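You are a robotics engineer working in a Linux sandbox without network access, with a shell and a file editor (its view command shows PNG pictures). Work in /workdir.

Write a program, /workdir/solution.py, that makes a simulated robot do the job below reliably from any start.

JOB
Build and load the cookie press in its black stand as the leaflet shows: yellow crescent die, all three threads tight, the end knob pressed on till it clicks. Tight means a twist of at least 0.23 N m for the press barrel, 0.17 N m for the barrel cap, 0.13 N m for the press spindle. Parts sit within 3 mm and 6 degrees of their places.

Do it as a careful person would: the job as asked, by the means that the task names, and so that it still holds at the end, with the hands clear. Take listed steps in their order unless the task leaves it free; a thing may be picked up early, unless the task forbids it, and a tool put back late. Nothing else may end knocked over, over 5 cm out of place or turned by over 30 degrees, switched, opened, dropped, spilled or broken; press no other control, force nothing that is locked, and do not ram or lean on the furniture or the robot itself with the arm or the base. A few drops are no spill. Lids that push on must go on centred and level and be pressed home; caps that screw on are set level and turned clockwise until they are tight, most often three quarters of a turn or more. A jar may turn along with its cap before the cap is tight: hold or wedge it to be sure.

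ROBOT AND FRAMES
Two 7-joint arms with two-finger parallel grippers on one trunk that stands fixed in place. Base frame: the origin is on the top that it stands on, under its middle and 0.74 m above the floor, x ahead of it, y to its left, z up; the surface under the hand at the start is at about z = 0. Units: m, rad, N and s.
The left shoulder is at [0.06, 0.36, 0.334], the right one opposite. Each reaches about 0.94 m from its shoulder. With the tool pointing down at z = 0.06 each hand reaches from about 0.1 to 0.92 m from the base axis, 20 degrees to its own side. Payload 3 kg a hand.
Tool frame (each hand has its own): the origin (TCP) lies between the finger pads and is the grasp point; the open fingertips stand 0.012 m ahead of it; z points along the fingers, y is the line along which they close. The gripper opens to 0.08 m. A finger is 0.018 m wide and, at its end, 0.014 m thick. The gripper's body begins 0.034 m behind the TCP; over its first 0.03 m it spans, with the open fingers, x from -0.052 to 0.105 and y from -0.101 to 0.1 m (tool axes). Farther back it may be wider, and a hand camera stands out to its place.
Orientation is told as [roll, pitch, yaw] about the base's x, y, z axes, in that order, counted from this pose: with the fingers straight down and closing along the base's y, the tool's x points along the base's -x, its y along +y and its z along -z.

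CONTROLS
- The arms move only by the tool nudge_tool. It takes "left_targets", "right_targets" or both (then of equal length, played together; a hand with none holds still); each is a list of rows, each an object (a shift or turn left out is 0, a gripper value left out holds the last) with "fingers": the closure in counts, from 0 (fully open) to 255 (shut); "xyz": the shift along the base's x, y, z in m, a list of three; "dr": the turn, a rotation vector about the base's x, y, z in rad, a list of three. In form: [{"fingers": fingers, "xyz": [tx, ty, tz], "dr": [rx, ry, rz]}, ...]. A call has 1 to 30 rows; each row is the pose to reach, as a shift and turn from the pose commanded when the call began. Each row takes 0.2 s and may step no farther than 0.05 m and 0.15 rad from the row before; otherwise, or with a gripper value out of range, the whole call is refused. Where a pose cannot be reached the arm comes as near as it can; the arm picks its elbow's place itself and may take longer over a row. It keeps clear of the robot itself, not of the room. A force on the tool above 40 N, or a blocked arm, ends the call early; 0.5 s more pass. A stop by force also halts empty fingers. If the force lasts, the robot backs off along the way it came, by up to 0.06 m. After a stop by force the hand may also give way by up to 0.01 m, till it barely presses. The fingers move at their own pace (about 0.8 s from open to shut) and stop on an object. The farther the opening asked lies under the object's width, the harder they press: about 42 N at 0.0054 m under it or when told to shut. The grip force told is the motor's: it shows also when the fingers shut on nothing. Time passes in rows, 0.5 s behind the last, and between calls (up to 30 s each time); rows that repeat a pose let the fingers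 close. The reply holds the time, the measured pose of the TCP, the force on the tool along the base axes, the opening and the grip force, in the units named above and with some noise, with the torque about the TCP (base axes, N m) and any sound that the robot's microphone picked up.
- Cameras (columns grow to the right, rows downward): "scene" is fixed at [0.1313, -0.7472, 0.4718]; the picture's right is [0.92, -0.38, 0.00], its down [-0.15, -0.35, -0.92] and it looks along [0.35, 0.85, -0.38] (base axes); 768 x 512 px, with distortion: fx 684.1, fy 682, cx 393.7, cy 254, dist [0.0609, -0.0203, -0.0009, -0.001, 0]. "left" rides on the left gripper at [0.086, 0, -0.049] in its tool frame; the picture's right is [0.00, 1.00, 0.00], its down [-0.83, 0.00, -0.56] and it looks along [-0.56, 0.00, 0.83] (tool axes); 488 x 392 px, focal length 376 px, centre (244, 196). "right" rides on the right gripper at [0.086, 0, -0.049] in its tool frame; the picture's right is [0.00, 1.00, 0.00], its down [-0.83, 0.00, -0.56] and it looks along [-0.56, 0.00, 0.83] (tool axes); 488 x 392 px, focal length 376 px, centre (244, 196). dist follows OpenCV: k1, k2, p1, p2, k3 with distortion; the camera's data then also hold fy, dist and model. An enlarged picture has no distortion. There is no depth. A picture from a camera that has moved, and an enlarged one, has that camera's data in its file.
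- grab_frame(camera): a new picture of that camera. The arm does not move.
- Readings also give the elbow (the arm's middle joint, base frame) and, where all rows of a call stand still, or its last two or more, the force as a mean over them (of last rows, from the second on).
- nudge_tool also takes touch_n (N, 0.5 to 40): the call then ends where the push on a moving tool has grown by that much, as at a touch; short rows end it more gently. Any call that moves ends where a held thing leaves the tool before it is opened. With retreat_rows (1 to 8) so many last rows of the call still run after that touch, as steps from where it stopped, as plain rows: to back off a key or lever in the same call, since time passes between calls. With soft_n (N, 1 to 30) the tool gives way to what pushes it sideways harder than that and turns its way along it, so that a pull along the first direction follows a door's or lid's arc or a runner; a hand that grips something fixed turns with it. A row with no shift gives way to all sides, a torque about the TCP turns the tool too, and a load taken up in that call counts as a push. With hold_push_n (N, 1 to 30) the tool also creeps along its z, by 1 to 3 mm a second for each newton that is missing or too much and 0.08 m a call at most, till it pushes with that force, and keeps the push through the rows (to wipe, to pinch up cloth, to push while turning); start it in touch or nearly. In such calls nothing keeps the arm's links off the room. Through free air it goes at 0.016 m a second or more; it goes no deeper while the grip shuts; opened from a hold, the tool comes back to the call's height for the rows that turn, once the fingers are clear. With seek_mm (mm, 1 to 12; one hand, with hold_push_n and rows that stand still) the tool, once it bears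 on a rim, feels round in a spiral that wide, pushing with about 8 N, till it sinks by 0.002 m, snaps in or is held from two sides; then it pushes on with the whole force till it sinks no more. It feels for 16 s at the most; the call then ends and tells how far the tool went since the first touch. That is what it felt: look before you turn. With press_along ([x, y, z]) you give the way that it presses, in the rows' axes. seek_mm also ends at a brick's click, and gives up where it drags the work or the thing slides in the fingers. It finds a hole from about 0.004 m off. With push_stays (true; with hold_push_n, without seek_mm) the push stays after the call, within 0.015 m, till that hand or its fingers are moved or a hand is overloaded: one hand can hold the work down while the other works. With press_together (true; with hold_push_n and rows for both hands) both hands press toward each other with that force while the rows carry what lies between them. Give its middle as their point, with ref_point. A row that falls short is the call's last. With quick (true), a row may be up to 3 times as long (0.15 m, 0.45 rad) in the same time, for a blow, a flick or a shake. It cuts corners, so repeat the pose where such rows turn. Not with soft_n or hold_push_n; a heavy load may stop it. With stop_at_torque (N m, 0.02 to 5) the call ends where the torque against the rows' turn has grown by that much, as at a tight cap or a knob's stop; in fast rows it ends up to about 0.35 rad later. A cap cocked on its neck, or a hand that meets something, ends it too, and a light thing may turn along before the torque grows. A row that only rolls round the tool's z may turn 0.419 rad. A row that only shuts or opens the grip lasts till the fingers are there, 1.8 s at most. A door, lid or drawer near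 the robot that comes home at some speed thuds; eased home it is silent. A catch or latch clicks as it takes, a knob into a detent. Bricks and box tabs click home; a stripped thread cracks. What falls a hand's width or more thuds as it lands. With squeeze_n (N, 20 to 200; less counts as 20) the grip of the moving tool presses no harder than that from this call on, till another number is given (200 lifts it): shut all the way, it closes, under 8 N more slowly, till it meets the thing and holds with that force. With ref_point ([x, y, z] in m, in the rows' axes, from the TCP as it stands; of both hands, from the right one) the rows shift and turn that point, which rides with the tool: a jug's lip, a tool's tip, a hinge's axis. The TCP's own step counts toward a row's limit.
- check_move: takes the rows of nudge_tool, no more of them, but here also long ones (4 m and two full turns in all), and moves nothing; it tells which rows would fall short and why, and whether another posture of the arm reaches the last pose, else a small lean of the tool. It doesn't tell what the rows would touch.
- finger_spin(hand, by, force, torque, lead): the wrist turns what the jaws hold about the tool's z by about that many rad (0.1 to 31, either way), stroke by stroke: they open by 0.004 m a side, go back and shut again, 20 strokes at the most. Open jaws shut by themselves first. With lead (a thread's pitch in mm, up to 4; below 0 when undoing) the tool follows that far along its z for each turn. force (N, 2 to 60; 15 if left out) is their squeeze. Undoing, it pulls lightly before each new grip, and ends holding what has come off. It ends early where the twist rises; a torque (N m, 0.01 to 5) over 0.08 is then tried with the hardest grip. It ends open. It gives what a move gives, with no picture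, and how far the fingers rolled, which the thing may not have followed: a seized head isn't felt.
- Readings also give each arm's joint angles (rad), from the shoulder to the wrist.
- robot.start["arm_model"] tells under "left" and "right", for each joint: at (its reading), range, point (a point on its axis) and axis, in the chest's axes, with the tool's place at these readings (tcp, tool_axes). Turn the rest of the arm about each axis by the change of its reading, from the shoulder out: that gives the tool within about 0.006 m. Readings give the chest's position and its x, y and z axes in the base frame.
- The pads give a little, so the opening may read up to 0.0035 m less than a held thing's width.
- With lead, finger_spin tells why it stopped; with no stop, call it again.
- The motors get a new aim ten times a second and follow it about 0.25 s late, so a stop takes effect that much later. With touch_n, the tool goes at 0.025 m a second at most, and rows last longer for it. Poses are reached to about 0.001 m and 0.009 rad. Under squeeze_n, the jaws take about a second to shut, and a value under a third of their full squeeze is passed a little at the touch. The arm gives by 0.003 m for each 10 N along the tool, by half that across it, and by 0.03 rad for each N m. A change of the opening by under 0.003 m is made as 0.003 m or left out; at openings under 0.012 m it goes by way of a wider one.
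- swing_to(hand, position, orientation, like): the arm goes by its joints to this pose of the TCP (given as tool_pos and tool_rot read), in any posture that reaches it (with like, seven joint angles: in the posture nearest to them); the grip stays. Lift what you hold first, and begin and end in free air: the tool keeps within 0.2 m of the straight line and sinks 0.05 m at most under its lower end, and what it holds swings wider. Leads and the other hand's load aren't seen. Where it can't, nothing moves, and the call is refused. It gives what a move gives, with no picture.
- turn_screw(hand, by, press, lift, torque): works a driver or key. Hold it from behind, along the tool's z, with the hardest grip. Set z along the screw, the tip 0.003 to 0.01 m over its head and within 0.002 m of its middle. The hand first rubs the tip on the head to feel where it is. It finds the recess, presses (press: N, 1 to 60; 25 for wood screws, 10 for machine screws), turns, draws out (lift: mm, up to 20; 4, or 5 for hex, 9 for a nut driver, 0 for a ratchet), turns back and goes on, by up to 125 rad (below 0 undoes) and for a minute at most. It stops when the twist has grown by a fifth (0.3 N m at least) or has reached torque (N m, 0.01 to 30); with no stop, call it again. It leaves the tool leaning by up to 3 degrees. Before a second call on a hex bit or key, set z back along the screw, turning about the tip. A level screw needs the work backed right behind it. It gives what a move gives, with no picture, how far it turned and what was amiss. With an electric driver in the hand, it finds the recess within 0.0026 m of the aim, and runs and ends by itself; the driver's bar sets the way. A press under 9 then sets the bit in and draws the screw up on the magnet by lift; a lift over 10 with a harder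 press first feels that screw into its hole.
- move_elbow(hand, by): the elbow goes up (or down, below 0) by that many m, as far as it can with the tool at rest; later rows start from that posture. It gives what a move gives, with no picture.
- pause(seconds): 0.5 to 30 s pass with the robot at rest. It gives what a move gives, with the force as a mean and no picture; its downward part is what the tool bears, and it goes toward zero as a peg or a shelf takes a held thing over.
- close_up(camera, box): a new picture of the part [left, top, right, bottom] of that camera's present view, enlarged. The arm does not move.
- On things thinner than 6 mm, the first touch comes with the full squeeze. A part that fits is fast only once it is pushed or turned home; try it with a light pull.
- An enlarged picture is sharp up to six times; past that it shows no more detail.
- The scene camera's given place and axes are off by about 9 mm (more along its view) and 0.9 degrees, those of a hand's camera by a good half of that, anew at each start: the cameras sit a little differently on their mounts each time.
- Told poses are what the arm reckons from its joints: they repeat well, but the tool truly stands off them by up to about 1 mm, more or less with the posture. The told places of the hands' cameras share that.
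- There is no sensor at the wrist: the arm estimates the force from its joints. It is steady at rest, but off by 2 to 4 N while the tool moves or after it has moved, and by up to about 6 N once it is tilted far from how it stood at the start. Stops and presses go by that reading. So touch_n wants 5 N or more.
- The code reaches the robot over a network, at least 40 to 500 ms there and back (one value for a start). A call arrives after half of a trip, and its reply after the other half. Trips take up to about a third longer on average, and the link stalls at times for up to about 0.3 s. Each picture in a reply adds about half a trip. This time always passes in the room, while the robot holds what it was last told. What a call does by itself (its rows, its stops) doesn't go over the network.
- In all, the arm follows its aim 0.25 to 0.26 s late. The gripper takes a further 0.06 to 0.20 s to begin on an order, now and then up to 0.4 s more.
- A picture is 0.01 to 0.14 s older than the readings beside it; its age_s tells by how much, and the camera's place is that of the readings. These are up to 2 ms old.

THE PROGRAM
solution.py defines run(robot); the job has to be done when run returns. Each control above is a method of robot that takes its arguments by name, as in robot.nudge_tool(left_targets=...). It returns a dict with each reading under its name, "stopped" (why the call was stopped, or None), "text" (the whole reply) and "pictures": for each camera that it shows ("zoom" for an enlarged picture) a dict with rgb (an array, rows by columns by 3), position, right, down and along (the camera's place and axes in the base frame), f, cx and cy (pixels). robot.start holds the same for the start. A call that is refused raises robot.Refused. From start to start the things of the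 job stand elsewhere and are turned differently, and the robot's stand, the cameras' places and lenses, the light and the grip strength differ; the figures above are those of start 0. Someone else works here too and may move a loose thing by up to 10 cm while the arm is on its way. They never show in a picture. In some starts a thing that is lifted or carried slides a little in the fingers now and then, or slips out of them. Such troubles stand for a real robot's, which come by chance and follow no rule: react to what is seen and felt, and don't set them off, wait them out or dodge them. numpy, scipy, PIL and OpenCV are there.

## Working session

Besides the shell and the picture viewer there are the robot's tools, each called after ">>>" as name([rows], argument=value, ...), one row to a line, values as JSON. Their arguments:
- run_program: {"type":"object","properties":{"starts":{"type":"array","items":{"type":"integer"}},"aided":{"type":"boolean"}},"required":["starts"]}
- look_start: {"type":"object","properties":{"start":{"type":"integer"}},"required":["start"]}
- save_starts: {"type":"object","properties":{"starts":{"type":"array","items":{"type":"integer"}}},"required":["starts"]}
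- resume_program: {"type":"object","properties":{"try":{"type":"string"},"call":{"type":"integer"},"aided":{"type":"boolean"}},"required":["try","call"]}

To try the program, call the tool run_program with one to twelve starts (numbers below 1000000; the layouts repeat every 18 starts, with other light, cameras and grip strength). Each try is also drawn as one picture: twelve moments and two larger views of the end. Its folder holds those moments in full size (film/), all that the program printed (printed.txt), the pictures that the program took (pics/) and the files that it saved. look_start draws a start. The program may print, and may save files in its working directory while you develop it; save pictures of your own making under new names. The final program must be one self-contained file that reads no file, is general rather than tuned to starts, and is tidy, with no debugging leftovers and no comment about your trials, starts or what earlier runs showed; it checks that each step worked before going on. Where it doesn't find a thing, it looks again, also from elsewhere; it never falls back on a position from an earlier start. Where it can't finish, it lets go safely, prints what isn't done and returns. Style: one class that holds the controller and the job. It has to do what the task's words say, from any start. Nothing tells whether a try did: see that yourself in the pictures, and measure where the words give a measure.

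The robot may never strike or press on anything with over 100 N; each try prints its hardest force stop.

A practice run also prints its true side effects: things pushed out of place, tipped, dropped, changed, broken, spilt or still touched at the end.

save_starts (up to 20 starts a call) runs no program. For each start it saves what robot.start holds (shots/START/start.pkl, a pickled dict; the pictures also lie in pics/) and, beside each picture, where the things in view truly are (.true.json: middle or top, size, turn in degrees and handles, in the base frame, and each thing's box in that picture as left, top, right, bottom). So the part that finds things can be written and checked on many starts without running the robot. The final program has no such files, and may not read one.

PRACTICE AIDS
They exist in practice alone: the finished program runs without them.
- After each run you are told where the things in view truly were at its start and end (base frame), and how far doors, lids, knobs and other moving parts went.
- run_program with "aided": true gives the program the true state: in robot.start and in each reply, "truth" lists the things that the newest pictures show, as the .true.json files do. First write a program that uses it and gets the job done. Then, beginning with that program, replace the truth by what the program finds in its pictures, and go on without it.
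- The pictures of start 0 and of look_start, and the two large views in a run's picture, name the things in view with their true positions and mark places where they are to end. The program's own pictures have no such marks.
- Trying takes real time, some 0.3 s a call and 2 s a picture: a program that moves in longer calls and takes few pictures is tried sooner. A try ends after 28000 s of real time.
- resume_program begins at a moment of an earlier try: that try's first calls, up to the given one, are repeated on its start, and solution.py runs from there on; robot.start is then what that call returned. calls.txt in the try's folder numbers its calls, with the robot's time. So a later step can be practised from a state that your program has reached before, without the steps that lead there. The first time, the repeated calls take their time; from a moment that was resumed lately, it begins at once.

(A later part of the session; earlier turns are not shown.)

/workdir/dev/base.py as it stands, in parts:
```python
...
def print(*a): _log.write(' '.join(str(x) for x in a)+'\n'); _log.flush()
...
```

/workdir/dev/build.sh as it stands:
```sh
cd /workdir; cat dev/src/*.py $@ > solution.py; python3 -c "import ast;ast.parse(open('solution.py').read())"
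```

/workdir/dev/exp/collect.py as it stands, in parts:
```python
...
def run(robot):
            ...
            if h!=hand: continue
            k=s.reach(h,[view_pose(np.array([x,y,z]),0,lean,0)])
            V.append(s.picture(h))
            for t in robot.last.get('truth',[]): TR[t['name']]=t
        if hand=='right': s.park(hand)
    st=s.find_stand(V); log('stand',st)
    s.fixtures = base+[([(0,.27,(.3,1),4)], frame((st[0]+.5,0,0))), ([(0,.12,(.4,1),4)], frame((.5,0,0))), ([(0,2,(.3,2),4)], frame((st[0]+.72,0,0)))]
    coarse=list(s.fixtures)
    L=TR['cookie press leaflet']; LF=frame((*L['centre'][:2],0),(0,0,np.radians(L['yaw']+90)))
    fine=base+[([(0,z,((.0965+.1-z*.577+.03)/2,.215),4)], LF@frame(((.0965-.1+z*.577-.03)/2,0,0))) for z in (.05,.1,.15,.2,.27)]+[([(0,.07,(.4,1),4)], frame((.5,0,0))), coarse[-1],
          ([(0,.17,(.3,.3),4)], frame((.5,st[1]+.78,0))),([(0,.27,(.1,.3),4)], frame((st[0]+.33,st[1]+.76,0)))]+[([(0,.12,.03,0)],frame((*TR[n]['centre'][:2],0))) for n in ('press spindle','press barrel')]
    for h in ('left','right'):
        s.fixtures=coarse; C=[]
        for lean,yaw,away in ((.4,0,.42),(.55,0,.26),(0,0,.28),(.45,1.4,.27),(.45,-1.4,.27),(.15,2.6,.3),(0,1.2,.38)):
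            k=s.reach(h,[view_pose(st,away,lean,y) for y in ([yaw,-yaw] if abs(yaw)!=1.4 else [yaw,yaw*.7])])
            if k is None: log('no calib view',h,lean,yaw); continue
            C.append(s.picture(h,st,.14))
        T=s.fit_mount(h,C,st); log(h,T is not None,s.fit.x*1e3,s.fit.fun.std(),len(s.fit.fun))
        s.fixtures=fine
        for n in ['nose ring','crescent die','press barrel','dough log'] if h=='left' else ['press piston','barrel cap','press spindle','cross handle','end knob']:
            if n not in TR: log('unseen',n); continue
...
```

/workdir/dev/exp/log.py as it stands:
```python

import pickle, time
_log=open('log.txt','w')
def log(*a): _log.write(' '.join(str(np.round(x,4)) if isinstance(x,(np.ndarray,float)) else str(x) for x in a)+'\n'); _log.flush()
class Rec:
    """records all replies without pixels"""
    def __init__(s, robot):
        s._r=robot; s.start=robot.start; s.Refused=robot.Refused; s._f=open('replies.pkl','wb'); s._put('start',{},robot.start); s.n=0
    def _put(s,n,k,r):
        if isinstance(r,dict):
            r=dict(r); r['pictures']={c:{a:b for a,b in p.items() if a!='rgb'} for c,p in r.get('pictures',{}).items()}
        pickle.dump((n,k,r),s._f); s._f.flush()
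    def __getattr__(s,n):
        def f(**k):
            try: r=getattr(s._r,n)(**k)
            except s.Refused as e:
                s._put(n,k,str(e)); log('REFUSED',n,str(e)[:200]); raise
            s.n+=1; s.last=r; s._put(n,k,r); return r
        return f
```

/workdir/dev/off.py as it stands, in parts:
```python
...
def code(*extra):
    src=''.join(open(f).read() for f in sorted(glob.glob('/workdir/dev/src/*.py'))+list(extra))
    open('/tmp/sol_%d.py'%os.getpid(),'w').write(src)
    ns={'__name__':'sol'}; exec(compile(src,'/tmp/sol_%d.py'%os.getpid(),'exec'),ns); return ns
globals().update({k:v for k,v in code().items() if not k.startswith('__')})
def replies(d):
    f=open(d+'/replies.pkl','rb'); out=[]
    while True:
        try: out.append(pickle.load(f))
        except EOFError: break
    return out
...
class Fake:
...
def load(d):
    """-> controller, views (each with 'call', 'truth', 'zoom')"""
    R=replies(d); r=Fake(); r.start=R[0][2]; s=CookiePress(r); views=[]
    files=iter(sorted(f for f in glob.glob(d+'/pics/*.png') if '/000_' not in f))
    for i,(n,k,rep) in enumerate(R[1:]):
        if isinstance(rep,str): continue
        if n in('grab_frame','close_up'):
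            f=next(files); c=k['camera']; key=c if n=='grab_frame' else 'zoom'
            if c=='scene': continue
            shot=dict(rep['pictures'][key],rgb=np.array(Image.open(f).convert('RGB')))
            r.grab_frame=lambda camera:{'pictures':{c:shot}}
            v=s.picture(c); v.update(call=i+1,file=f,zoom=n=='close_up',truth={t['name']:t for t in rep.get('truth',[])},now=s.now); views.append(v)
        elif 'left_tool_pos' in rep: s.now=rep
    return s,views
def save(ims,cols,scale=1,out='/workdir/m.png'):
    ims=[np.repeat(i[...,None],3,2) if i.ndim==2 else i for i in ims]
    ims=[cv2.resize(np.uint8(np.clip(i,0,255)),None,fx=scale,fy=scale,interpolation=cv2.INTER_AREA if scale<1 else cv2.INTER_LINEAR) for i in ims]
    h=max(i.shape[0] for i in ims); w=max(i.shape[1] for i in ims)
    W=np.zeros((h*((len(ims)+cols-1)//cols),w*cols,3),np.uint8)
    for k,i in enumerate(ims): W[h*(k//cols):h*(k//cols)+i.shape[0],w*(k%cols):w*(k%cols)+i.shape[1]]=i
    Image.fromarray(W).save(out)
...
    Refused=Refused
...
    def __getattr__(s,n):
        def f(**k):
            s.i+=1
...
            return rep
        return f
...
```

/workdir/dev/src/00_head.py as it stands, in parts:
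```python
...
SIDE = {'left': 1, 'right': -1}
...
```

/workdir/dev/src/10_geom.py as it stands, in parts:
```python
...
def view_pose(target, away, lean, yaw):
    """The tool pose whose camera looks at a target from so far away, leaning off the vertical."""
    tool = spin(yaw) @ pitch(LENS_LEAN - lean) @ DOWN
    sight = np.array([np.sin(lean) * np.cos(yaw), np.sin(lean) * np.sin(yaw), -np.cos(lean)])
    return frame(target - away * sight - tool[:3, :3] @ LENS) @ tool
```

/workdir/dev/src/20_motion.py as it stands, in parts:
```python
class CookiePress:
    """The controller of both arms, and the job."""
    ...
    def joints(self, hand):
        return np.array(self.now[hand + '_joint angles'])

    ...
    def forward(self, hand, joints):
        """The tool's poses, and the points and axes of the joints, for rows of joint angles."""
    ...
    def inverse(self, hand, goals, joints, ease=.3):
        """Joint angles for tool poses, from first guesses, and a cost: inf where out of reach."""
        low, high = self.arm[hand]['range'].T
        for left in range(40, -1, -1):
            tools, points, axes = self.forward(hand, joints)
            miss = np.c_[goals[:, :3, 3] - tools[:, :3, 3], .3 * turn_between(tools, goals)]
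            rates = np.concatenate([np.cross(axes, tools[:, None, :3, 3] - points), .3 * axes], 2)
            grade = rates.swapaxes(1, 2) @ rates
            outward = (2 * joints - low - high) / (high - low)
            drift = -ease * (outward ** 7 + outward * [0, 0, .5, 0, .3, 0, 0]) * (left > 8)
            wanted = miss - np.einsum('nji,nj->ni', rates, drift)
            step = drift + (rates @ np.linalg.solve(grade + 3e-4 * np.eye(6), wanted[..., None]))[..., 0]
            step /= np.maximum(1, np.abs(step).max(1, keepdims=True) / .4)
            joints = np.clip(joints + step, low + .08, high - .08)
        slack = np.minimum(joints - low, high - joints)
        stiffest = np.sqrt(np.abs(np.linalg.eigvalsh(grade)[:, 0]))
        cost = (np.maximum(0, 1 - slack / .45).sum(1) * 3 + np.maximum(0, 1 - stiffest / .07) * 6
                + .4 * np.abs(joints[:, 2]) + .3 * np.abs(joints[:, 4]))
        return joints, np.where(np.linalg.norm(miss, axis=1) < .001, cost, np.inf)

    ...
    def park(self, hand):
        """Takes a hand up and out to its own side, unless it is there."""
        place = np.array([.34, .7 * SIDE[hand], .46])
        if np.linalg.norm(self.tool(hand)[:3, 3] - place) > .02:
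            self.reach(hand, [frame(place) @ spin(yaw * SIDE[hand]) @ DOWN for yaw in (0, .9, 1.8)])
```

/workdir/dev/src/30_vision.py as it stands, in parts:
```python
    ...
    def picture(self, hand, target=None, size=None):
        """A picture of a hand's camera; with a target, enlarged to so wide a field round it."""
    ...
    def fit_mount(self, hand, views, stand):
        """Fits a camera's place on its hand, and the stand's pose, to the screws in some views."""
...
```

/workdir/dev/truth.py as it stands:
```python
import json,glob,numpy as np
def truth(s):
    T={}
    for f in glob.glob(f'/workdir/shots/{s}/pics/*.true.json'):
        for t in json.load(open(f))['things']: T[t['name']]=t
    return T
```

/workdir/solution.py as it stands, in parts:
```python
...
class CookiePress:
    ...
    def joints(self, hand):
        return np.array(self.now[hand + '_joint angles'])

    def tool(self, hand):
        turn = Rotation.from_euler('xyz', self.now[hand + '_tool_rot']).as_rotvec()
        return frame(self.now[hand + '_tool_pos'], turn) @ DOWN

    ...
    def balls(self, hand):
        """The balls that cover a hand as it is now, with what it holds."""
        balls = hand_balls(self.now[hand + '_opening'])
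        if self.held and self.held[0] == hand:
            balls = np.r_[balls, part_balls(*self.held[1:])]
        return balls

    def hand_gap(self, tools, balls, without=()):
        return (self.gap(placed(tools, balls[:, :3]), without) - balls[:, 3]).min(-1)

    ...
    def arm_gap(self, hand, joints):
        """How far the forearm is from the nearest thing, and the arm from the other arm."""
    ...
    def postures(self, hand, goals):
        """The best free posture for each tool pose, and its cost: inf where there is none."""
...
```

```bash
cd /workdir; cat /tmp/ps.txt | head -12; tail -3 /tmp/ps.txt; for d in runs/016*; do echo $d; grep -v VIEW $d/log.txt | cut -c1-200; done
```

```text
USER       PID %CPU %MEM    VSZ   RSS TTY      STAT START   TIME COMMAND
root         1  0.1  0.4  72576 18912 ?        S<Ll Jan01   0:16 /process_api --firecracker-init --addr 0.0.0.0:2024 --max-ws-buffer-size 32768 --block-local-connections --log-vsock-port 5002 --contro
agent      449  0.0  0.1   5980  5032 ?        Ss   Jan01   0:00 bash /dev/fd/3
               total        used        free      shared  buff/cache   available
Mem:            3984         551        3328          13         323        3432
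Swap:              0           0           0
runs/016_start0
stand [0.328 0.078 0.   ]
runs/016_start1
stand [ 0.336 -0.024  0.   ]
runs/016_start10
stand [0.228 0.028 0.   ]
no calib view left 0.4 0
left True [  4.2509   2.9199   3.996   -0.8501  -3.6991 -10.3483 229.8029  30.3679
   3.2669] 0.0979 50
REFUSED swing_to it found no way there; nothing moved
no view nose ring
no view crescent die
no view crescent die
no view press barrel
no view dough log
no view dough log
no calib view right 0.4 0
right True [  6.095   -3.2398   7.7373   1.9369  -5.209   -0.3714 229.8013  30.3206
   8.9519] 0.0641 50
no view press piston
no view press spindle
no view cross handle
no view end knob
no view end knob
no view end knob
runs/016_start3
stand [ 0.286 -0.074  0.   ]
left True [  4.5027   0.8659  -8.0756  -3.241   -4.1954  -6.1465 279.6666 -69.7959
   0.7445] 0.0745 58
no view crescent die
no view press barrel
right True [ 9.638000e-01 -3.508300e+00 -9.031000e-01  4.440000e+00  4.350000e-02
  1.090000e+00  2.800295e+02 -7.024230e+01 -1.344600e+00] 0.0909 58
no view press piston
no view press piston
no view barrel cap
no view barrel cap
no view press spindle
runs/016_start5
stand [0.328 0.078 0.   ]
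runs/016_start7
stand [ 0.336 -0.024  0.   ]
```

```bash
cd /workdir; cat >> dev/off.py <<'E'
class Replay:
    """plays a recorded run back to the same program"""
    Refused=Refused
    def __init__(s,d,stop=None):
        s.R=replies(d); s.start=s.R[0][2]; s.i=0; s.stop=stop
        s.files=iter(sorted(f for f in glob.glob(os.path.abspath(d)+'/pics/*.png') if '/000_' not in f))
    def __getattr__(s,n):
        def f(**k):
            s.i+=1
            if s.i>=len(s.R) or (s.stop and s.i>s.stop): raise SystemExit('end of record')
            m,kk,rep=s.R[s.i]
            if m!=n: raise SystemExit(f'diverged at {s.i}: {n} for {m}')
            if isinstance(rep,str): raise Refused(rep)
            for p in rep.get('pictures',{}).values(): p['rgb']=np.array(Image.open(next(s.files)).convert('RGB'))
            return rep
        return f
def program(d):
    """namespace of a run's own solution.py, and a replaying robot"""
    d=os.path.abspath(d); os.chdir('/tmp'); ns={'__name__':'sol'}; exec(compile(open(d+'/solution.py').read(),d+'/solution.py','exec'),ns); return ns,Replay(d)
E
cat > /tmp/t.py <<'E'
import sys; sys.path.insert(0,'/workdir/dev')
from off import *
ns,r=program('runs/016_start3'); C=ns['CookiePress']; old=C.reach
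def reach(s,h,goals,extra=0):
    q,c=s.postures(h,goals); g=s.hand_gap(np.array(goals),s.balls(h)); now=s.joints(h)
    k=old(s,h,goals,extra)
    if k is None:
        print(h,len(goals),'ik ok',np.isfinite(c).sum(),'gap ok',(g>.008).sum(),'both',(np.isfinite(c)&(g>.008)).sum(),'now',s.arm_gap(h,now[None]),s.hand_gap(s.tool(h)[None],s.balls(h)),'maxgap',g.max())
    return k
C.reach=reach
ns['run'](r)
E
python3 /tmp/t.py; grep VIEW runs/016_start3/log.txt | cut -c1-100 | head -8
```

```text
left 21 ik ok 0 gap ok 21 both 0 now [0.0607] [0.0606] maxgap 0.053747546094267934
left 21 ik ok 0 gap ok 21 both 0 now [0.0712] [0.06] maxgap 0.04294049935795894
right 39 ik ok 0 gap ok 32 both 0 now [0.1063] [0.1479] maxgap 0.05325534671494994
right 39 ik ok 0 gap ok 28 both 0 now [0.1063] [0.1479] maxgap 0.04993903500023625
right 39 ik ok 0 gap ok 33 both 0 now [0.0604] [0.0439] maxgap 0.07072795717742192
right 39 ik ok 0 gap ok 36 both 0 now [0.0604] [0.0439] maxgap 0.05422124487922836
right 21 ik ok 0 gap ok 20 both 0 now [0.0627] [0.0655] maxgap 0.049773006041735346
VIEW nose ring 45 (0.45, np.float64(-1.0)) 51.8
VIEW nose ring 47 (0.6, np.float64(-2.5)) 55.0
VIEW nose ring 50 (0.1, np.float64(-1.0)) 59.1
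VIEW crescent die 52 (0.75, np.float64(2.0)) 64.3
VIEW crescent die 54 (0.1, np.float64(-1.0)) 69.6
VIEW press barrel 56 (0.75, np.float64(2.5)) 74.9
VIEW press barrel 58 (0.1, np.float64(-0.5)) 80.2
VIEW dough log 60 (0.75, np.float64(2.5)) 85.5
```

```bash
cd /workdir; cat > /tmp/t.py <<'E'
import sys; sys.path.insert(0,'/workdir/dev')
from off import *
ns,r=program('runs/016_start3'); C=ns['CookiePress']; old=C.reach; inv=C.inverse
def inverse(s,h,g,j,ease=.3):
    q,c=inv(s,h,g,j,ease); s.dbg=(g,q,c.copy()); return q,c
C.inverse=inverse
def reach(s,h,goals,extra=0):
    q,c=s.postures(h,goals)
    if not np.isfinite(c).any():
        g,q,c=s.dbg; T=s.forward(h,q)[0]; e=np.linalg.norm(T[:,:3,3]-g[:,:3,3],axis=1); ag=s.arm_gap(h,q)
        print(h,'conv',np.isfinite(c).sum(),'of',len(c),'err pct',np.percentile(e,[5,25,50,75]),'armgap of conv',np.sort(ag[np.isfinite(c)])[-3:])
        for i in np.argsort(e)[[0,10,30]]: print('   ',q[i].round(2),e[i],np.linalg.norm(ns['turn_between'](T[i],g[i])),ag[i])
    return old(s,h,goals,extra)
C.reach=reach
ns['run'](r)
E
python3 /tmp/t.py | head -20
```

```text
left conv 0 of 105 err pct [0.0287 0.0849 0.1275 0.217 ] armgap of conv []
    [ 2.05 -1.65 -1.58  2.96 -1.47  1.64 -3.57] 0.020944017900014336 0.8466723519066971 0.04120391852979845
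    [ 2.15 -1.33 -1.47  2.96 -1.44  1.35 -3.57] 0.03642151263739511 0.24942087079468062 0.03905562460861381
    [ 1.03 -0.47  0.04  2.96  0.17  0.64  0.43] 0.08784373359698618 0.14511269474886396 0.04491774672286607
left conv 0 of 105 err pct [0.0236 0.0656 0.1084 0.1637] armgap of conv []
    [ 1.85 -1.22 -1.25  2.96 -1.27  1.41 -3.57] 0.011727102810471296 0.029558839148145527 0.036995188025585435
    [ 1.6  -1.65 -1.42  2.96 -1.36  1.73 -3.57] 0.034503074290742536 0.8003279927409735 0.03971541066310261
    [ 0.57 -0.62  0.04  2.96  0.14  0.81  0.49] 0.0698680898409293 0.11793870313274549 0.05230142549887003
right conv 0 of 195 err pct [0.0534 0.1402 0.247  0.2612] armgap of conv []
    [-1.21 -1.3   1.4   2.96  1.21  1.4   2.  ] 5.739890418072334e-06 0.0052356678362181115 -0.07686431747255944
    [ 0.15 -0.57 -0.71  2.96 -0.48  0.77 -2.56] 0.05405291034562596 0.09065817754958272 0.04229276809280648
    [ 0.81 -1.3  -1.22  2.96 -1.27  1.44 -3.46] 0.09728791978827615 0.1941272171151702 0.037052041201385014
right conv 0 of 195 err pct [0.0793 0.1777 0.2724 0.2837] armgap of conv []
    [-1.31 -1.51  1.5   2.96  1.36  1.6   2.  ] 0.00740143917133899 0.16553201226011283 -0.06827139313475769
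    [ 0.66 -0.86 -1.09  2.96 -1.06  1.03 -3.17] 0.08057590721410768 0.1419592961442735 0.0388449303545593
    [ 0.69 -1.27 -1.26  2.96 -1.33  1.4  -3.53] 0.12064715442578289 0.2366241986343119 0.03683062059182843
right conv 0 of 195 err pct [0.0369 0.1372 0.2537 0.2691] armgap of conv []
    [-0.09 -1.54  1.47  2.91  1.34  1.65  2.  ] 0.0001523598627115865 0.1426390431099535 0.015085551450146534
    [ 1.31 -0.44 -0.34  2.96 -0.25  0.69 -3.06] 0.045156197154635515 0.07500663868830008 0.04246345679097262
    [ 0.34 -1.25  1.27  2.96  1.26  1.25  1.86] 0.08751224886144247 0.16361776079870624 0.016105399593293865
```

```bash
cd /workdir
sed -i 's/low + .08, high - .08/low + .04, high - .04/' dev/src/20_motion.py
python3 - <<'E'
p='/workdir/dev/exp/collect.py'
s=open(p).read()
s=s.replace("TR={}","TR={t['name']:t for t in robot.start['truth']}")
s=s.replace("L=TR['cookie press leaflet'];","L=TR.get('cookie press leaflet',dict(centre=[st[0]+.24,st[1]],yaw=-90));")
i=s.index("    for h in ('left','right'):\n        s.fixtures=coarse")
s=s[:i]+'''    missed=[]
    for h,names in (('left',['press piston','barrel cap','press spindle','cross handle','end knob']),('right',['nose ring','crescent die','press barrel','dough log']),('left',[])):
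        s.fixtures=coarse; C=[]
        if names:
            for lean,yaw,away in ((.3,0,.42),(.55,0,.26),(0,0,.28),(.45,1.4,.27),(.45,-1.4,.27),(.15,2.6,.3),(0,1.2,.38)):
                k=s.reach(h,[view_pose(st,away,lean,y) for y in ([yaw,-yaw] if abs(yaw)!=1.4 else [yaw,yaw*.7])])
                if k is None: log('no calib view',h,lean,yaw); continue
                C.append(s.picture(h,st,.14))
            T=s.fit_mount(h,C,st); log('CAL',h,T is not None,*(s.fit.x*1e3).round(2),s.fit.fun.std(),len(s.fit.fun))
        s.fixtures=fine; names,missed=names+missed,[]
        for n in names:
            if n not in TR: log('unseen',n); continue
            c=np.array(TR[n]['centre']); size=max(TR[n]['size'])+.05; used=[]
            for away,leans in ((.22,(.6,.45,.75)),(.2,(.6,.45,.75)),(.24,(.1,))):
                opts=[(l,float(y)) for l in leans for y in np.arange(-3,3.1,.5) if l<.2 or all(abs((y-u+np.pi)%(2*np.pi)-np.pi)>1.3 for u in used)]
                k=s.reach(h,[view_pose(c,away,l,y) for l,y in opts])
                if k is None: log('no view',h,n); continue
                used.append(opts[k][1]); s.picture(h,c,size); log('VIEW',n,len(robot.R),opts[k],s.now['clock'])
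            if len(used)<2: missed.append(n)
        s.park(h)
'''
open(p,'w').write(s)
p='/workdir/dev/exp/log.py'
s=open(p).read()
s=s.replace("s._f=open('replies.pkl','wb');","s._f=open('replies.pkl','wb'); s.R=[];").replace("pickle.dump((n,k,r),s._f);","s.R.append(n); pickle.dump((n,k,r),s._f);")
open(p,'w').write(s)
E
bash dev/build.sh dev/exp/log.py dev/exp/collect.py
```

```text
(no output)
```

>>> run_program(starts=[0,1,5,7,10,11,15,16], aided=true)

```text
start 0: the program ran to its end; ended at 163 s after 136 calls; force stops 0; side effects: none; picture: runs/017_start0/film.png
truly, at the start (base frame, m): nose ring middle [0.386, 0.198, 0.017], turned -91.0 degrees; crescent die middle [0.236, 0.268, 0.018], turned -80.0 degrees; dough log middle [0.337, 0.276, 0.034], turned -172.0 degrees; press piston middle [0.286, 0.015, 0.024], turned -31.0 degrees; cross handle middle [0.224, -0.14, 0.012], turned -108.0 degrees; press barrel middle [0.327, 0.362, 0.033], turned -59.0 degrees; barrel cap middle [0.362, -0.007, 0.023], turned 114.0 degrees; press spindle middle [0.36, -0.21, 0.063], turned -90.0 degrees; end knob middle [0.415, -0.22, 0.012], turned -83.0 degrees; cookie press leaflet middle [0.574, 0.05, 0.133], turned -81.0 degrees; thumb nut middle [0.46, 0.47, 0.008], turned -90.0 degrees; upper bearing block middle [0.393, 0.505, 0.019], turned -90.0 degrees; dough chute middle [0.47, 0.58, 0.017], turned -90.0 degrees
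truly, at the end (base frame, m): nose ring middle [0.386, 0.198, 0.017], turned -91.0 degrees; crescent die middle [0.236, 0.268, 0.018], turned -80.0 degrees; dough log middle [0.337, 0.276, 0.034], turned -172.0 degrees; press piston middle [0.286, 0.015, 0.024], turned -31.0 degrees; cross handle middle [0.224, -0.14, 0.012], turned -108.0 degrees; press barrel middle [0.327, 0.362, 0.033], turned -59.0 degrees; barrel cap middle [0.362, -0.007, 0.023], turned 114.0 degrees; press spindle middle [0.36, -0.21, 0.063], turned -90.0 degrees; end knob middle [0.415, -0.22, 0.012], turned -83.0 degrees

start 1: the program ran to its end; ended at 187 s after 127 calls; force stops 0; side effects: none; picture: runs/017_start1/film.png
truly, at the start (base frame, m): nose ring middle [0.37, 0.082, 0.018], turned -31.0 degrees; crescent die middle [0.245, 0.173, 0.018], turned -92.0 degrees; dough log middle [0.343, 0.176, 0.034], turned -114.0 degrees; press piston middle [0.222, -0.125, 0.025], turned 129.0 degrees; cross handle middle [0.266, -0.263, 0.015], turned -151.0 degrees; press barrel middle [0.38, 0.365, 0.025], turned -135.0 degrees; barrel cap middle [0.38, -0.113, 0.023], turned -38.0 degrees; press spindle middle [0.36, -0.31, 0.063], turned -90.0 degrees; end knob middle [0.453, -0.227, 0.009], turned -61.0 degrees; cookie press leaflet middle [0.582, -0.031, 0.133], turned -96.0 degrees; spindle board middle [0.32, -0.225, 0.019], turned -90.0 degrees; thumb nut middle [0.46, 0.37, 0.008], turned -90.0 degrees; die board middle [0.29, 0.172, 0.008], turned -92.0 degrees; flower die middle [0.242, 0.088, 0.018], turned -92.0 degrees; upper bearing block middle [0.393, 0.405, 0.019], turned -90.0 degrees; star die middle [0.248, 0.258, 0.018], turned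 -92.0 degrees
truly, at the end (base frame, m): nose ring middle [0.37, 0.082, 0.018], turned -31.0 degrees; crescent die middle [0.245, 0.173, 0.018], turned -92.0 degrees; dough log middle [0.343, 0.176, 0.034], turned -114.0 degrees; press piston middle [0.222, -0.125, 0.025], turned 129.0 degrees; cross handle middle [0.266, -0.263, 0.015], turned -151.0 degrees; press barrel middle [0.38, 0.365, 0.025], turned -135.0 degrees; barrel cap middle [0.38, -0.113, 0.023], turned -38.0 degrees; press spindle middle [0.36, -0.31, 0.063], turned -90.0 degrees; end knob middle [0.453, -0.227, 0.009], turned -61.0 degrees

start 5: the program ran to its end; ended at 220 s after 134 calls; force stops 0; side effects: none; picture: runs/017_start5/film.png
truly, at the start (base frame, m): nose ring middle [0.407, 0.252, 0.018], turned 94.0 degrees; crescent die middle [0.273, 0.298, 0.018], turned -88.0 degrees; dough log middle [0.335, 0.321, 0.034], turned -92.0 degrees; press piston middle [0.404, -0.034, 0.028], turned 12.0 degrees; cross handle middle [0.245, -0.171, 0.015], turned 146.0 degrees; press barrel middle [0.532, 0.319, 0.025], turned 155.0 degrees; barrel cap middle [0.274, -0.266, 0.02], turned -123.0 degrees; press spindle middle [0.36, -0.21, 0.063], turned -90.0 degrees; end knob middle [0.369, 0.014, 0.009], turned 150.0 degrees; cookie press leaflet middle [0.601, 0.072, 0.133], turned -82.0 degrees; thumb nut middle [0.46, 0.47, 0.008], turned -90.0 degrees; upper bearing block middle [0.393, 0.505, 0.019], turned -90.0 degrees; die board middle [0.318, 0.3, 0.008], turned -88.0 degrees; spindle board middle [0.32, -0.125, 0.019], turned -90.0 degrees; star die middle [0.269, 0.383, 0.018], turned -88.0 degrees; middle bearing block middle [0.325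, 0.505, 0.021], turned -90.0 degrees
truly, at the end (base frame, m): nose ring middle [0.407, 0.252, 0.018], turned 94.0 degrees; crescent die middle [0.273, 0.298, 0.018], turned -88.0 degrees; dough log middle [0.335, 0.321, 0.034], turned -92.0 degrees; press piston middle [0.404, -0.034, 0.028], turned 12.0 degrees; cross handle middle [0.245, -0.171, 0.015], turned 146.0 degrees; press barrel middle [0.532, 0.319, 0.025], turned 155.0 degrees; barrel cap middle [0.274, -0.266, 0.02], turned -123.0 degrees; press spindle middle [0.36, -0.21, 0.063], turned -90.0 degrees; end knob middle [0.369, 0.014, 0.009], turned 150.0 degrees

start 7: the program ran to its end; ended at 150 s after 130 calls; force stops 0; side effects: none; picture: runs/017_start7/film.png
truly, at the start (base frame, m): nose ring middle [0.373, 0.123, 0.018], turned -27.0 degrees; crescent die middle [0.268, 0.217, 0.018], turned -98.0 degrees; dough log middle [0.443, 0.201, 0.017], turned 82.0 degrees; press piston middle [0.303, -0.085, 0.024], turned 95.0 degrees; cross handle middle [0.244, -0.268, 0.015], turned 64.0 degrees; press barrel middle [0.365, 0.289, 0.056], turned -98.0 degrees; barrel cap middle [0.401, -0.15, 0.023], turned 58.0 degrees; press spindle middle [0.36, -0.31, 0.063], turned -90.0 degrees; end knob middle [0.219, -0.167, 0.009], turned -179.0 degrees; cookie press leaflet middle [0.598, 0.065, 0.133], turned -84.0 degrees; spindle board middle [0.32, -0.225, 0.019], turned -90.0 degrees; thumb nut middle [0.46, 0.37, 0.008], turned -90.0 degrees; die board middle [0.313, 0.211, 0.008], turned -98.0 degrees; upper bearing block middle [0.393, 0.405, 0.019], turned -90.0 degrees; dough chute middle [0.47, 0.48, 0.017], turned -90.0 degrees
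truly, at the end (base frame, m): nose ring middle [0.373, 0.123, 0.018], turned -27.0 degrees; crescent die middle [0.268, 0.217, 0.018], turned -98.0 degrees; dough log middle [0.443, 0.201, 0.017], turned 82.0 degrees; press piston middle [0.303, -0.085, 0.024], turned 95.0 degrees; cross handle middle [0.244, -0.268, 0.015], turned 64.0 degrees; press barrel middle [0.365, 0.289, 0.056], turned -98.0 degrees; barrel cap middle [0.401, -0.15, 0.023], turned 58.0 degrees; press spindle middle [0.36, -0.31, 0.063], turned -90.0 degrees; end knob middle [0.219, -0.167, 0.009], turned -179.0 degrees

start 10: the program ran to its end; ended at 193 s after 154 calls; force stops 0; side effects: none; picture: runs/017_start10/film.png
truly, at the start (base frame, m): nose ring middle [0.293, 0.18, 0.018], turned -179.0 degrees; crescent die middle [0.179, 0.214, 0.018], turned -85.0 degrees; dough log middle [0.238, 0.277, 0.034], turned 112.0 degrees; press piston middle [0.245, -0.217, 0.028], turned 119.0 degrees; cross handle middle [0.305, -0.293, 0.012], turned 92.0 degrees; press barrel middle [0.303, 0.402, 0.025], turned 65.0 degrees; barrel cap middle [0.271, -0.075, 0.023], turned 110.0 degrees; press spindle middle [0.252, -0.268, 0.063], turned -87.0 degrees; end knob middle [0.073, -0.161, 0.01], turned 88.0 degrees; cookie press leaflet middle [0.454, 0.02, 0.133], turned -95.0 degrees; die board middle [0.224, 0.218, 0.008], turned -85.0 degrees; thumb nut middle [0.36, 0.42, 0.008], turned -90.0 degrees; flower die middle [0.187, 0.129, 0.018], turned -85.0 degrees; star die middle [0.172, 0.298, 0.018], turned -85.0 degrees; upper bearing block middle [0.294, 0.457, 0.019], turned -94.0 degrees; middle bearing block middle [0.225, 0.455, 0.021],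 turned -90.0 degrees
truly, at the end (base frame, m): nose ring middle [0.293, 0.18, 0.018], turned -179.0 degrees; crescent die middle [0.179, 0.214, 0.018], turned -85.0 degrees; dough log middle [0.238, 0.277, 0.034], turned 112.0 degrees; press piston middle [0.245, -0.217, 0.028], turned 119.0 degrees; cross handle middle [0.305, -0.293, 0.012], turned 92.0 degrees; press barrel middle [0.303, 0.402, 0.025], turned 65.0 degrees; barrel cap middle [0.271, -0.075, 0.023], turned 110.0 degrees; press spindle middle [0.252, -0.268, 0.063], turned -87.0 degrees; end knob middle [0.073, -0.161, 0.01], turned 88.0 degrees; dough roller leaflet middle [0.534, 0.72, 0.133], turned -90.0 degrees

start 11: the program ran to its end; ended at 188 s after 141 calls; force stops 0; side effects: none; picture: runs/017_start11/film.png
truly, at the start (base frame, m): nose ring middle [0.295, 0.121, 0.015], turned 173.0 degrees; crescent die middle [0.208, 0.255, 0.018], turned -86.0 degrees; dough log middle [0.393, 0.219, 0.017], turned 95.0 degrees; press piston middle [0.238, -0.052, 0.028], turned -177.0 degrees; cross handle middle [0.23, -0.219, 0.015], turned -54.0 degrees; press barrel middle [0.387, 0.387, 0.025], turned 23.0 degrees; barrel cap middle [0.35, -0.111, 0.023], turned 115.0 degrees; press spindle middle [0.31, -0.26, 0.063], turned -90.0 degrees; end knob middle [0.236, -0.335, 0.009], turned -119.0 degrees; cookie press leaflet middle [0.56, 0.023, 0.133], turned -95.0 degrees
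truly, at the end (base frame, m): nose ring middle [0.295, 0.121, 0.015], turned 173.0 degrees; crescent die middle [0.208, 0.255, 0.018], turned -86.0 degrees; dough log middle [0.393, 0.219, 0.017], turned 95.0 degrees; press piston middle [0.238, -0.052, 0.028], turned -177.0 degrees; cross handle middle [0.23, -0.219, 0.015], turned -54.0 degrees; press barrel middle [0.387, 0.387, 0.025], turned 23.0 degrees; barrel cap middle [0.35, -0.111, 0.023], turned 115.0 degrees; press spindle middle [0.31, -0.26, 0.063], turned -90.0 degrees; end knob middle [0.236, -0.335, 0.009], turned -119.0 degrees; dough roller leaflet middle [0.584, 0.72, 0.133], turned -90.0 degrees

start 15: the program ran to its end; ended at 157 s after 148 calls; force stops 0; side effects: none; picture: runs/017_start15/film.png
truly, at the start (base frame, m): nose ring middle [0.36, 0.172, 0.016], turned -33.0 degrees; crescent die middle [0.225, 0.285, 0.018], turned -90.0 degrees; dough log middle [0.31, 0.285, 0.034], turned -90.0 degrees; press piston middle [0.172, -0.093, 0.024], turned -130.0 degrees; cross handle middle [0.231, -0.261, 0.015], turned 112.0 degrees; press barrel middle [0.32, 0.423, 0.031], turned 120.0 degrees; barrel cap middle [0.338, -0.014, 0.022], turned 2.0 degrees; press spindle middle [0.314, -0.217, 0.063], turned -89.0 degrees; end knob middle [0.298, -0.169, 0.017], turned -74.0 degrees; cookie press leaflet middle [0.518, 0.184, 0.133], turned -89.0 degrees; thumb nut middle [0.41, 0.47, 0.008], turned -90.0 degrees; die board middle [0.27, 0.285, 0.008], turned -90.0 degrees; flower die middle [0.225, 0.2, 0.018], turned -90.0 degrees; upper bearing block middle [0.343, 0.505, 0.019], turned -90.0 degrees; star die middle [0.225, 0.37, 0.018], turned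 -90.0 degrees
truly, at the end (base frame, m): nose ring middle [0.36, 0.172, 0.016], turned -33.0 degrees; crescent die middle [0.225, 0.285, 0.018], turned -90.0 degrees; dough log middle [0.31, 0.285, 0.034], turned -90.0 degrees; press piston middle [0.172, -0.093, 0.024], turned -130.0 degrees; press barrel middle [0.32, 0.423, 0.031], turned 120.0 degrees; barrel cap middle [0.338, -0.014, 0.022], turned 2.0 degrees; press spindle middle [0.314, -0.217, 0.063], turned -89.0 degrees; end knob middle [0.298, -0.169, 0.017], turned -74.0 degrees

start 16: the program ran to its end; ended at 186 s after 137 calls; force stops 0; side effects: none; picture: runs/017_start16/film.png
truly, at the start (base frame, m): nose ring middle [0.379, 0.186, 0.017], turned -147.0 degrees; crescent die middle [0.237, 0.277, 0.018], turned -85.0 degrees; dough log middle [0.342, 0.298, 0.034], turned 1.0 degrees; press piston middle [0.22, -0.034, 0.024], turned -82.0 degrees; cross handle middle [0.29, -0.181, 0.015], turned -1.0 degrees; press barrel middle [0.354, 0.462, 0.025], turned 72.0 degrees; barrel cap middle [0.418, -0.023, 0.02], turned 162.0 degrees; press spindle middle [0.36, -0.21, 0.063], turned -90.0 degrees; end knob middle [0.291, -0.281, 0.009], turned -32.0 degrees; cookie press leaflet middle [0.606, 0.122, 0.133], turned -97.0 degrees; thumb nut middle [0.46, 0.47, 0.008], turned -90.0 degrees; upper bearing block middle [0.393, 0.505, 0.019], turned -90.0 degrees; dough chute middle [0.47, 0.58, 0.017], turned -90.0 degrees; middle bearing block middle [0.325, 0.507, 0.021], turned -93.0 degrees; upper bearing block middle [0.393, 0.575, 0.019], turned -90.0 degrees; die board middle [0.282, 0.282, 0.008], turned -85.0 degrees
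truly, at the end (base frame, m): nose ring middle [0.379, 0.186, 0.017], turned -147.0 degrees; crescent die middle [0.237, 0.277, 0.018], turned -85.0 degrees; dough log middle [0.342, 0.298, 0.034], turned 1.0 degrees; press piston middle [0.22, -0.034, 0.024], turned -82.0 degrees; cross handle middle [0.29, -0.181, 0.015], turned -1.0 degrees; press barrel middle [0.354, 0.462, 0.025], turned 72.0 degrees; barrel cap middle [0.418, -0.023, 0.02], turned 162.0 degrees; press spindle middle [0.36, -0.21, 0.063], turned -90.0 degrees; end knob middle [0.291, -0.281, 0.009], turned -32.0 degrees
```

```bash
cd /workdir; for d in runs/017*; do echo $d; grep -v -e VIEW -e stand $d/log.txt | cut -c1-120; done
```

```text
runs/017_start0
CAL left True 1.89 2.79 7.1 -1.84 1.46 -27.28 330.44 80.45 19.92 0.1334 58
REFUSED swing_to it found no way there; nothing moved
CAL right True -1.38 -2.5 14.17 8.73 6.46 -3.45 329.71 80.44 -3.72 0.0887 46
REFUSED swing_to it found no way there; nothing moved
REFUSED swing_to it found no way there; nothing moved
REFUSED swing_to it found no way there; nothing moved
REFUSED swing_to it found no way there; nothing moved
no view right crescent die
REFUSED swing_to it found no way there; nothing moved
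REFUSED swing_to it found no way there; nothing moved
REFUSED swing_to it found no way there; nothing moved
REFUSED swing_to it found no way there; nothing moved
no view right crescent die
REFUSED swing_to it found no way there; nothing moved
REFUSED swing_to it found no way there; nothing moved
REFUSED swing_to it found no way there; nothing moved
REFUSED swing_to it found no way there; nothing moved
no view right press barrel
REFUSED swing_to it found no way there; nothing moved
REFUSED swing_to it found no way there; nothing moved
REFUSED swing_to it found no way there; nothing moved
REFUSED swing_to it found no way there; nothing moved
no view right press barrel
REFUSED swing_to it found no way there; nothing moved
no view left crescent die
no view left crescent die
no view left press barrel
runs/017_start1
CAL left True 1.94 -1.23 3.14 -12.29 2.17 -19.0 330.53 -20.25 20.94 0.1206 58
REFUSED swing_to it found no way there; nothing moved
REFUSED swing_to it found no way there; nothing moved
REFUSED swing_to it found no way there; nothing moved
REFUSED swing_to it found no way there; nothing moved
no view left cross handle
REFUSED swing_to it found no way there; nothing moved
REFUSED swing_to it found no way there; nothing moved
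REFUSED swing_to it found no way there; nothing moved
REFUSED swing_to it found no way there; nothing moved
no view left cross handle
CAL right True 4.04 -4.82 10.51 10.93 3.65 -23.89 329.63 -20.38 25.19 0.1744 54
no view right cross handle
runs/017_start10
CAL left True 3.89 2.87 3.97 -0.92 -2.62 -12.16 229.74 30.26 4.56 0.0986 58
REFUSED swing_to it found no way there; nothing moved
REFUSED swing_to it found no way there; nothing moved
REFUSED swing_to it found no way there; nothing moved
REFUSED swing_to it found no way there; nothing moved
REFUSED swing_to it found no way there; nothing moved
no view left press spindle
REFUSED swing_to it found no way there; nothing moved
REFUSED swing_to it found no way there; nothing moved
REFUSED swing_to it found no way there; nothing moved
REFUSED swing_to it found no way there; nothing moved
no view left cross handle
REFUSED swing_to it found no way there; nothing moved
REFUSED swing_to it found no way there; nothing moved
REFUSED swing_to it found no way there; nothing moved
no view left end knob
no view left end knob
CAL right True 6.41 -3.35 7.78 0.85 -6.39 7.8 229.96 30.24 0.26 0.089 58
REFUSED swing_to it found no way there; nothing moved
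REFUSED swing_to it found no way there; nothing moved
REFUSED swing_to it found no way there; nothing moved
REFUSED swing_to it found no way there; nothing moved
REFUSED swing_to it found no way there; nothing moved
REFUSED swing_to it found no way there; nothing moved
no view right press barrel
REFUSED swing_to it found no way there; nothing moved
REFUSED swing_to it found no way there; nothing moved
REFUSED swing_to it found no way there; nothing moved
REFUSED swing_to it found no way there; nothing moved
no view right press barrel
REFUSED swing_to it found no way there; nothing moved
REFUSED swing_to it found no way there; nothing moved
REFUSED swing_to it found no way there; nothing moved
REFUSED swing_to it found no way there; nothing moved
REFUSED swing_to it found no way there; nothing moved
no view right dough log
REFUSED swing_to it found no way there; nothing moved
REFUSED swing_to it found no way there; nothing moved
REFUSED swing_to it found no way there; nothing moved
REFUSED swing_to it found no way there; nothing moved
no view right dough log
no view right end knob
no view right end knob
no view right end knob
no view left press barrel
no view left dough log
no view left dough log
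REFUSED swing_to it found no way there; nothing moved
no view left end knob
no view left end knob
runs/017_start11
CAL left True -1.92 -3.2 3.57 -5.3 4.15 5.89 279.93 29.94 6.04 0.1118 58
REFUSED swing_to it found no way there; nothing moved
REFUSED swing_to it found no way there; nothing moved
REFUSED swing_to it found no way there; nothing moved
REFUSED swing_to it found no way there; nothing moved
REFUSED swing_to it found no way there; nothing moved
REFUSED swing_to it found no way there; nothing moved
no view left end knob
REFUSED swing_to it found no way there; nothing moved
REFUSED swing_to it found no way there; nothing moved
REFUSED swing_to it found no way there; nothing moved
REFUSED swing_to it found no way there; nothing moved
no view left end knob
CAL right True -6.08 -1.57 0.14 7.86 -0.83 6.44 280.09 29.83 -5.87 0.1788 58
REFUSED swing_to it found no way there; nothing moved
REFUSED swing_to it found no way there; nothing moved
no view right crescent die
no view right end knob
no view right end knob
REFUSED swing_to it found no way there; nothing moved
REFUSED swing_to it found no way there; nothing moved
REFUSED swing_to it found no way there; nothing moved
REFUSED swing_to it found no way there; nothing moved
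no view left end knob
REFUSED swing_to it found no way there; nothing moved
REFUSED swing_to it found no way there; nothing moved
REFUSED swing_to it found no way there; nothing moved
REFUSED swing_to it found no way there; nothing moved
no view left end knob
runs/017_start15
CAL left True -2.65 2.11 -4.23 -2.48 1.63 8.41 279.85 80.31 1.95 0.0785 58
REFUSED swing_to it found no way there; nothing moved
REFUSED swing_to it found no way there; nothing moved
REFUSED swing_to it found no way there; nothing moved
REFUSED swing_to it found no way there; nothing moved
REFUSED swing_to it found no way there; nothing moved
REFUSED swing_to it found no way there; nothing moved
REFUSED swing_to it found no way there; nothing moved
no view left cross handle
REFUSED swing_to it found no way there; nothing moved
REFUSED swing_to it found no way there; nothing moved
CAL right True 2.64 4.28 -1.43 3.21 5.94 -13.13 280.17 79.93 7.61 0.0939 58
REFUSED swing_to it found no way there; nothing moved
REFUSED swing_to it found no way there; nothing moved
REFUSED swing_to it found no way there; nothing moved
REFUSED swing_to it found no way there; nothing moved
REFUSED swing_to it found no way there; nothing moved
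REFUSED swing_to it found no way there; nothing moved
no view right crescent die
REFUSED swing_to it found no way there; nothing moved
REFUSED swing_to it found no way there; nothing moved
REFUSED swing_to it found no way there; nothing moved
REFUSED swing_to it found no way there; nothing moved
REFUSED swing_to it found no way there; nothing moved
REFUSED swing_to it found no way there; nothing moved
REFUSED swing_to it found no way there; nothing moved
no view right press barrel
REFUSED swing_to it found no way there; nothing moved
REFUSED swing_to it found no way there; nothing moved
REFUSED swing_to it found no way there; nothing moved
REFUSED swing_to it found no way there; nothing moved
REFUSED swing_to it found no way there; nothing moved
REFUSED swing_to it found no way there; nothing moved
no view right dough log
REFUSED swing_to it found no way there; nothing moved
REFUSED swing_to it found no way there; nothing moved
REFUSED swing_to it found no way there; nothing moved
REFUSED swing_to it found no way there; nothing moved
no view right dough log
REFUSED swing_to it found no way there; nothing moved
no view left dough log
runs/017_start16
CAL left True 0.38 -0.83 8.37 -3.65 5.12 -13.15 329.52 79.97 9.97 0.146 58
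REFUSED swing_to it found no way there; nothing moved
REFUSED swing_to it found no way there; nothing moved
REFUSED swing_to it found no way there; nothing moved
REFUSED swing_to it found no way there; nothing moved
REFUSED swing_to it found no way there; nothing moved
no view left end knob
REFUSED swing_to it found no way there; nothing moved
REFUSED swing_to it found no way there; nothing moved
CAL right True -8.97 5.04 -8.09 -10.51 2.01 -7.46 329.66 80.93 6.12 0.1807 60
REFUSED swing_to it found no way there; nothing moved
REFUSED swing_to it found no way there; nothing moved
REFUSED swing_to it found no way there; nothing moved
REFUSED swing_to it found no way there; nothing moved
no view right crescent die
REFUSED swing_to it found no way there; nothing moved
REFUSED swing_to it found no way there; nothing moved
REFUSED swing_to it found no way there; nothing moved
REFUSED swing_to it found no way there; nothing moved
no view right crescent die
REFUSED swing_to it found no way there; nothing moved
no view right press barrel
REFUSED swing_to it found no way there; nothing moved
REFUSED swing_to it found no way there; nothing moved
REFUSED swing_to it found no way there; nothing moved
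REFUSED swing_to it found no way there; nothing moved
REFUSED swing_to it found no way there; nothing moved
no view left crescent die
no view left crescent die
runs/017_start5
CAL left True -0.0 4.1 2.37 0.84 0.62 0.85 330.02 80.41 3.74 0.1128 58
REFUSED swing_to it found no way there; nothing moved
REFUSED swing_to it found no way there; nothing moved
REFUSED swing_to it found no way there; nothing moved
CAL right True 4.27 1.19 -3.42 2.04 -3.13 9.64 330.08 80.84 -4.58 0.0675 58
REFUSED swing_to it found no way there; nothing moved
REFUSED swing_to it found no way there; nothing moved
REFUSED swing_to it found no way there; nothing moved
REFUSED swing_to it found no way there; nothing moved
REFUSED swing_to it found no way there; nothing moved
no view right crescent die
REFUSED swing_to it found no way there; nothing moved
REFUSED swing_to it found no way there; nothing moved
REFUSED swing_to it found no way there; nothing moved
REFUSED swing_to it found no way there; nothing moved
no view right crescent die
REFUSED swing_to it found no way there; nothing moved
no view right press barrel
REFUSED swing_to it found no way there; nothing moved
REFUSED swing_to it found no way there; nothing moved
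REFUSED swing_to it found no way there; nothing moved
no view left crescent die
runs/017_start7
CAL left True -1.5 -3.88 -6.56 -8.96 2.35 -7.29 329.67 -20.05 10.28 0.094 58
REFUSED swing_to it found no way there; nothing moved
REFUSED swing_to it found no way there; nothing moved
REFUSED swing_to it found no way there; nothing moved
REFUSED swing_to it found no way there; nothing moved
REFUSED swing_to it found no way there; nothing moved
REFUSED swing_to it found no way there; nothing moved
no view left cross handle
REFUSED swing_to it found no way there; nothing moved
REFUSED swing_to it found no way there; nothing moved
REFUSED swing_to it found no way there; nothing moved
REFUSED swing_to it found no way there; nothing moved
no view left cross handle
REFUSED swing_to it found no way there; nothing moved
REFUSED swing_to it found no way there; nothing moved
CAL right True 1.13 -4.9 -3.68 5.74 4.45 -11.99 329.9 -20.16 7.73 0.1106 58
REFUSED swing_to it found no way there; nothing moved
REFUSED swing_to it found no way there; nothing moved
no view right cross handle
```

```bash
cd /workdir; cat > dev/refus.py <<'E'
import sys; sys.path.insert(0,'/workdir/dev')
from off import *
rows=[]
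for d in sorted(sum((glob.glob(a) for a in sys.argv[1:]),[])):
    R=replies(d); r=Fake(); r.start=R[0][2]; s=CookiePress(r)
    for i,(n,k,rep) in enumerate(R[1:]):
        if n=='swing_to':
            h=k['hand']; o,=set(SIDE)-{h}; q=np.linspace(s.joints(h),k['like'],15); T,P,W=s.forward(h,q); To,Po,_=s.forward(o,s.joints(o)[None])
            rows.append(dict(ok=not isinstance(rep,str),h=h,q=q,T=T,P=P,To=To[0],Po=Po[0],d=d,i=i+1,qo=s.joints(o),got=None if isinstance(rep,str) else np.array(rep[h+'_joint angles']),t=None if isinstance(rep,str) else rep['clock']-s.now['clock']))
        if not isinstance(rep,str) and 'left_tool_pos' in rep: s.now=rep
pickle.dump(rows,open('/tmp/sw.pkl','wb'))
ok=np.array([r['ok'] for r in rows]); print(len(rows),(~ok).sum())
dev=np.array([np.abs(r['got']-r['q'][-1]).max() for r in rows if r['ok']]); print('dev from like',np.percentile(dev,[50,90,97,99,100]))
# top view of the elbow->wrist line at the goal, mirrored to the right arm
im=np.full((900,1500,3),255,np.uint8)
for r in rows:
    m=np.array([1,-SIDE[r['h']],1]); P=r['P'][-1]*m; e,w=P[3],P[4]; t=r['T'][-1][:3,3]*m
    c=(0,160,0) if r['ok'] else (255,0,0); off=0 if r['ok'] else 750
    f=lambda p:(int(off+400-p[1]*700),int(650-p[0]*900))
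    cv2.line(im,f(e),f(w),tuple(int(.7*255+.3*x) for x in c),1); cv2.circle(im,f(e),3,c,-1); cv2.circle(im,f(w),2,(0,0,255),-1)
for off in (0,750):
    for y in (-.36,0,.36): cv2.circle(im,(int(off+400-y*700),int(650-(.06 if y else 0)*900)),8,(0,0,0),2)
save([im],1)
E
python3 dev/refus.py 'runs/017*' 'runs/016*'
```

```text
848 163
dev from like [0.0194 0.0604 0.0993 0.1424 0.1932]
```

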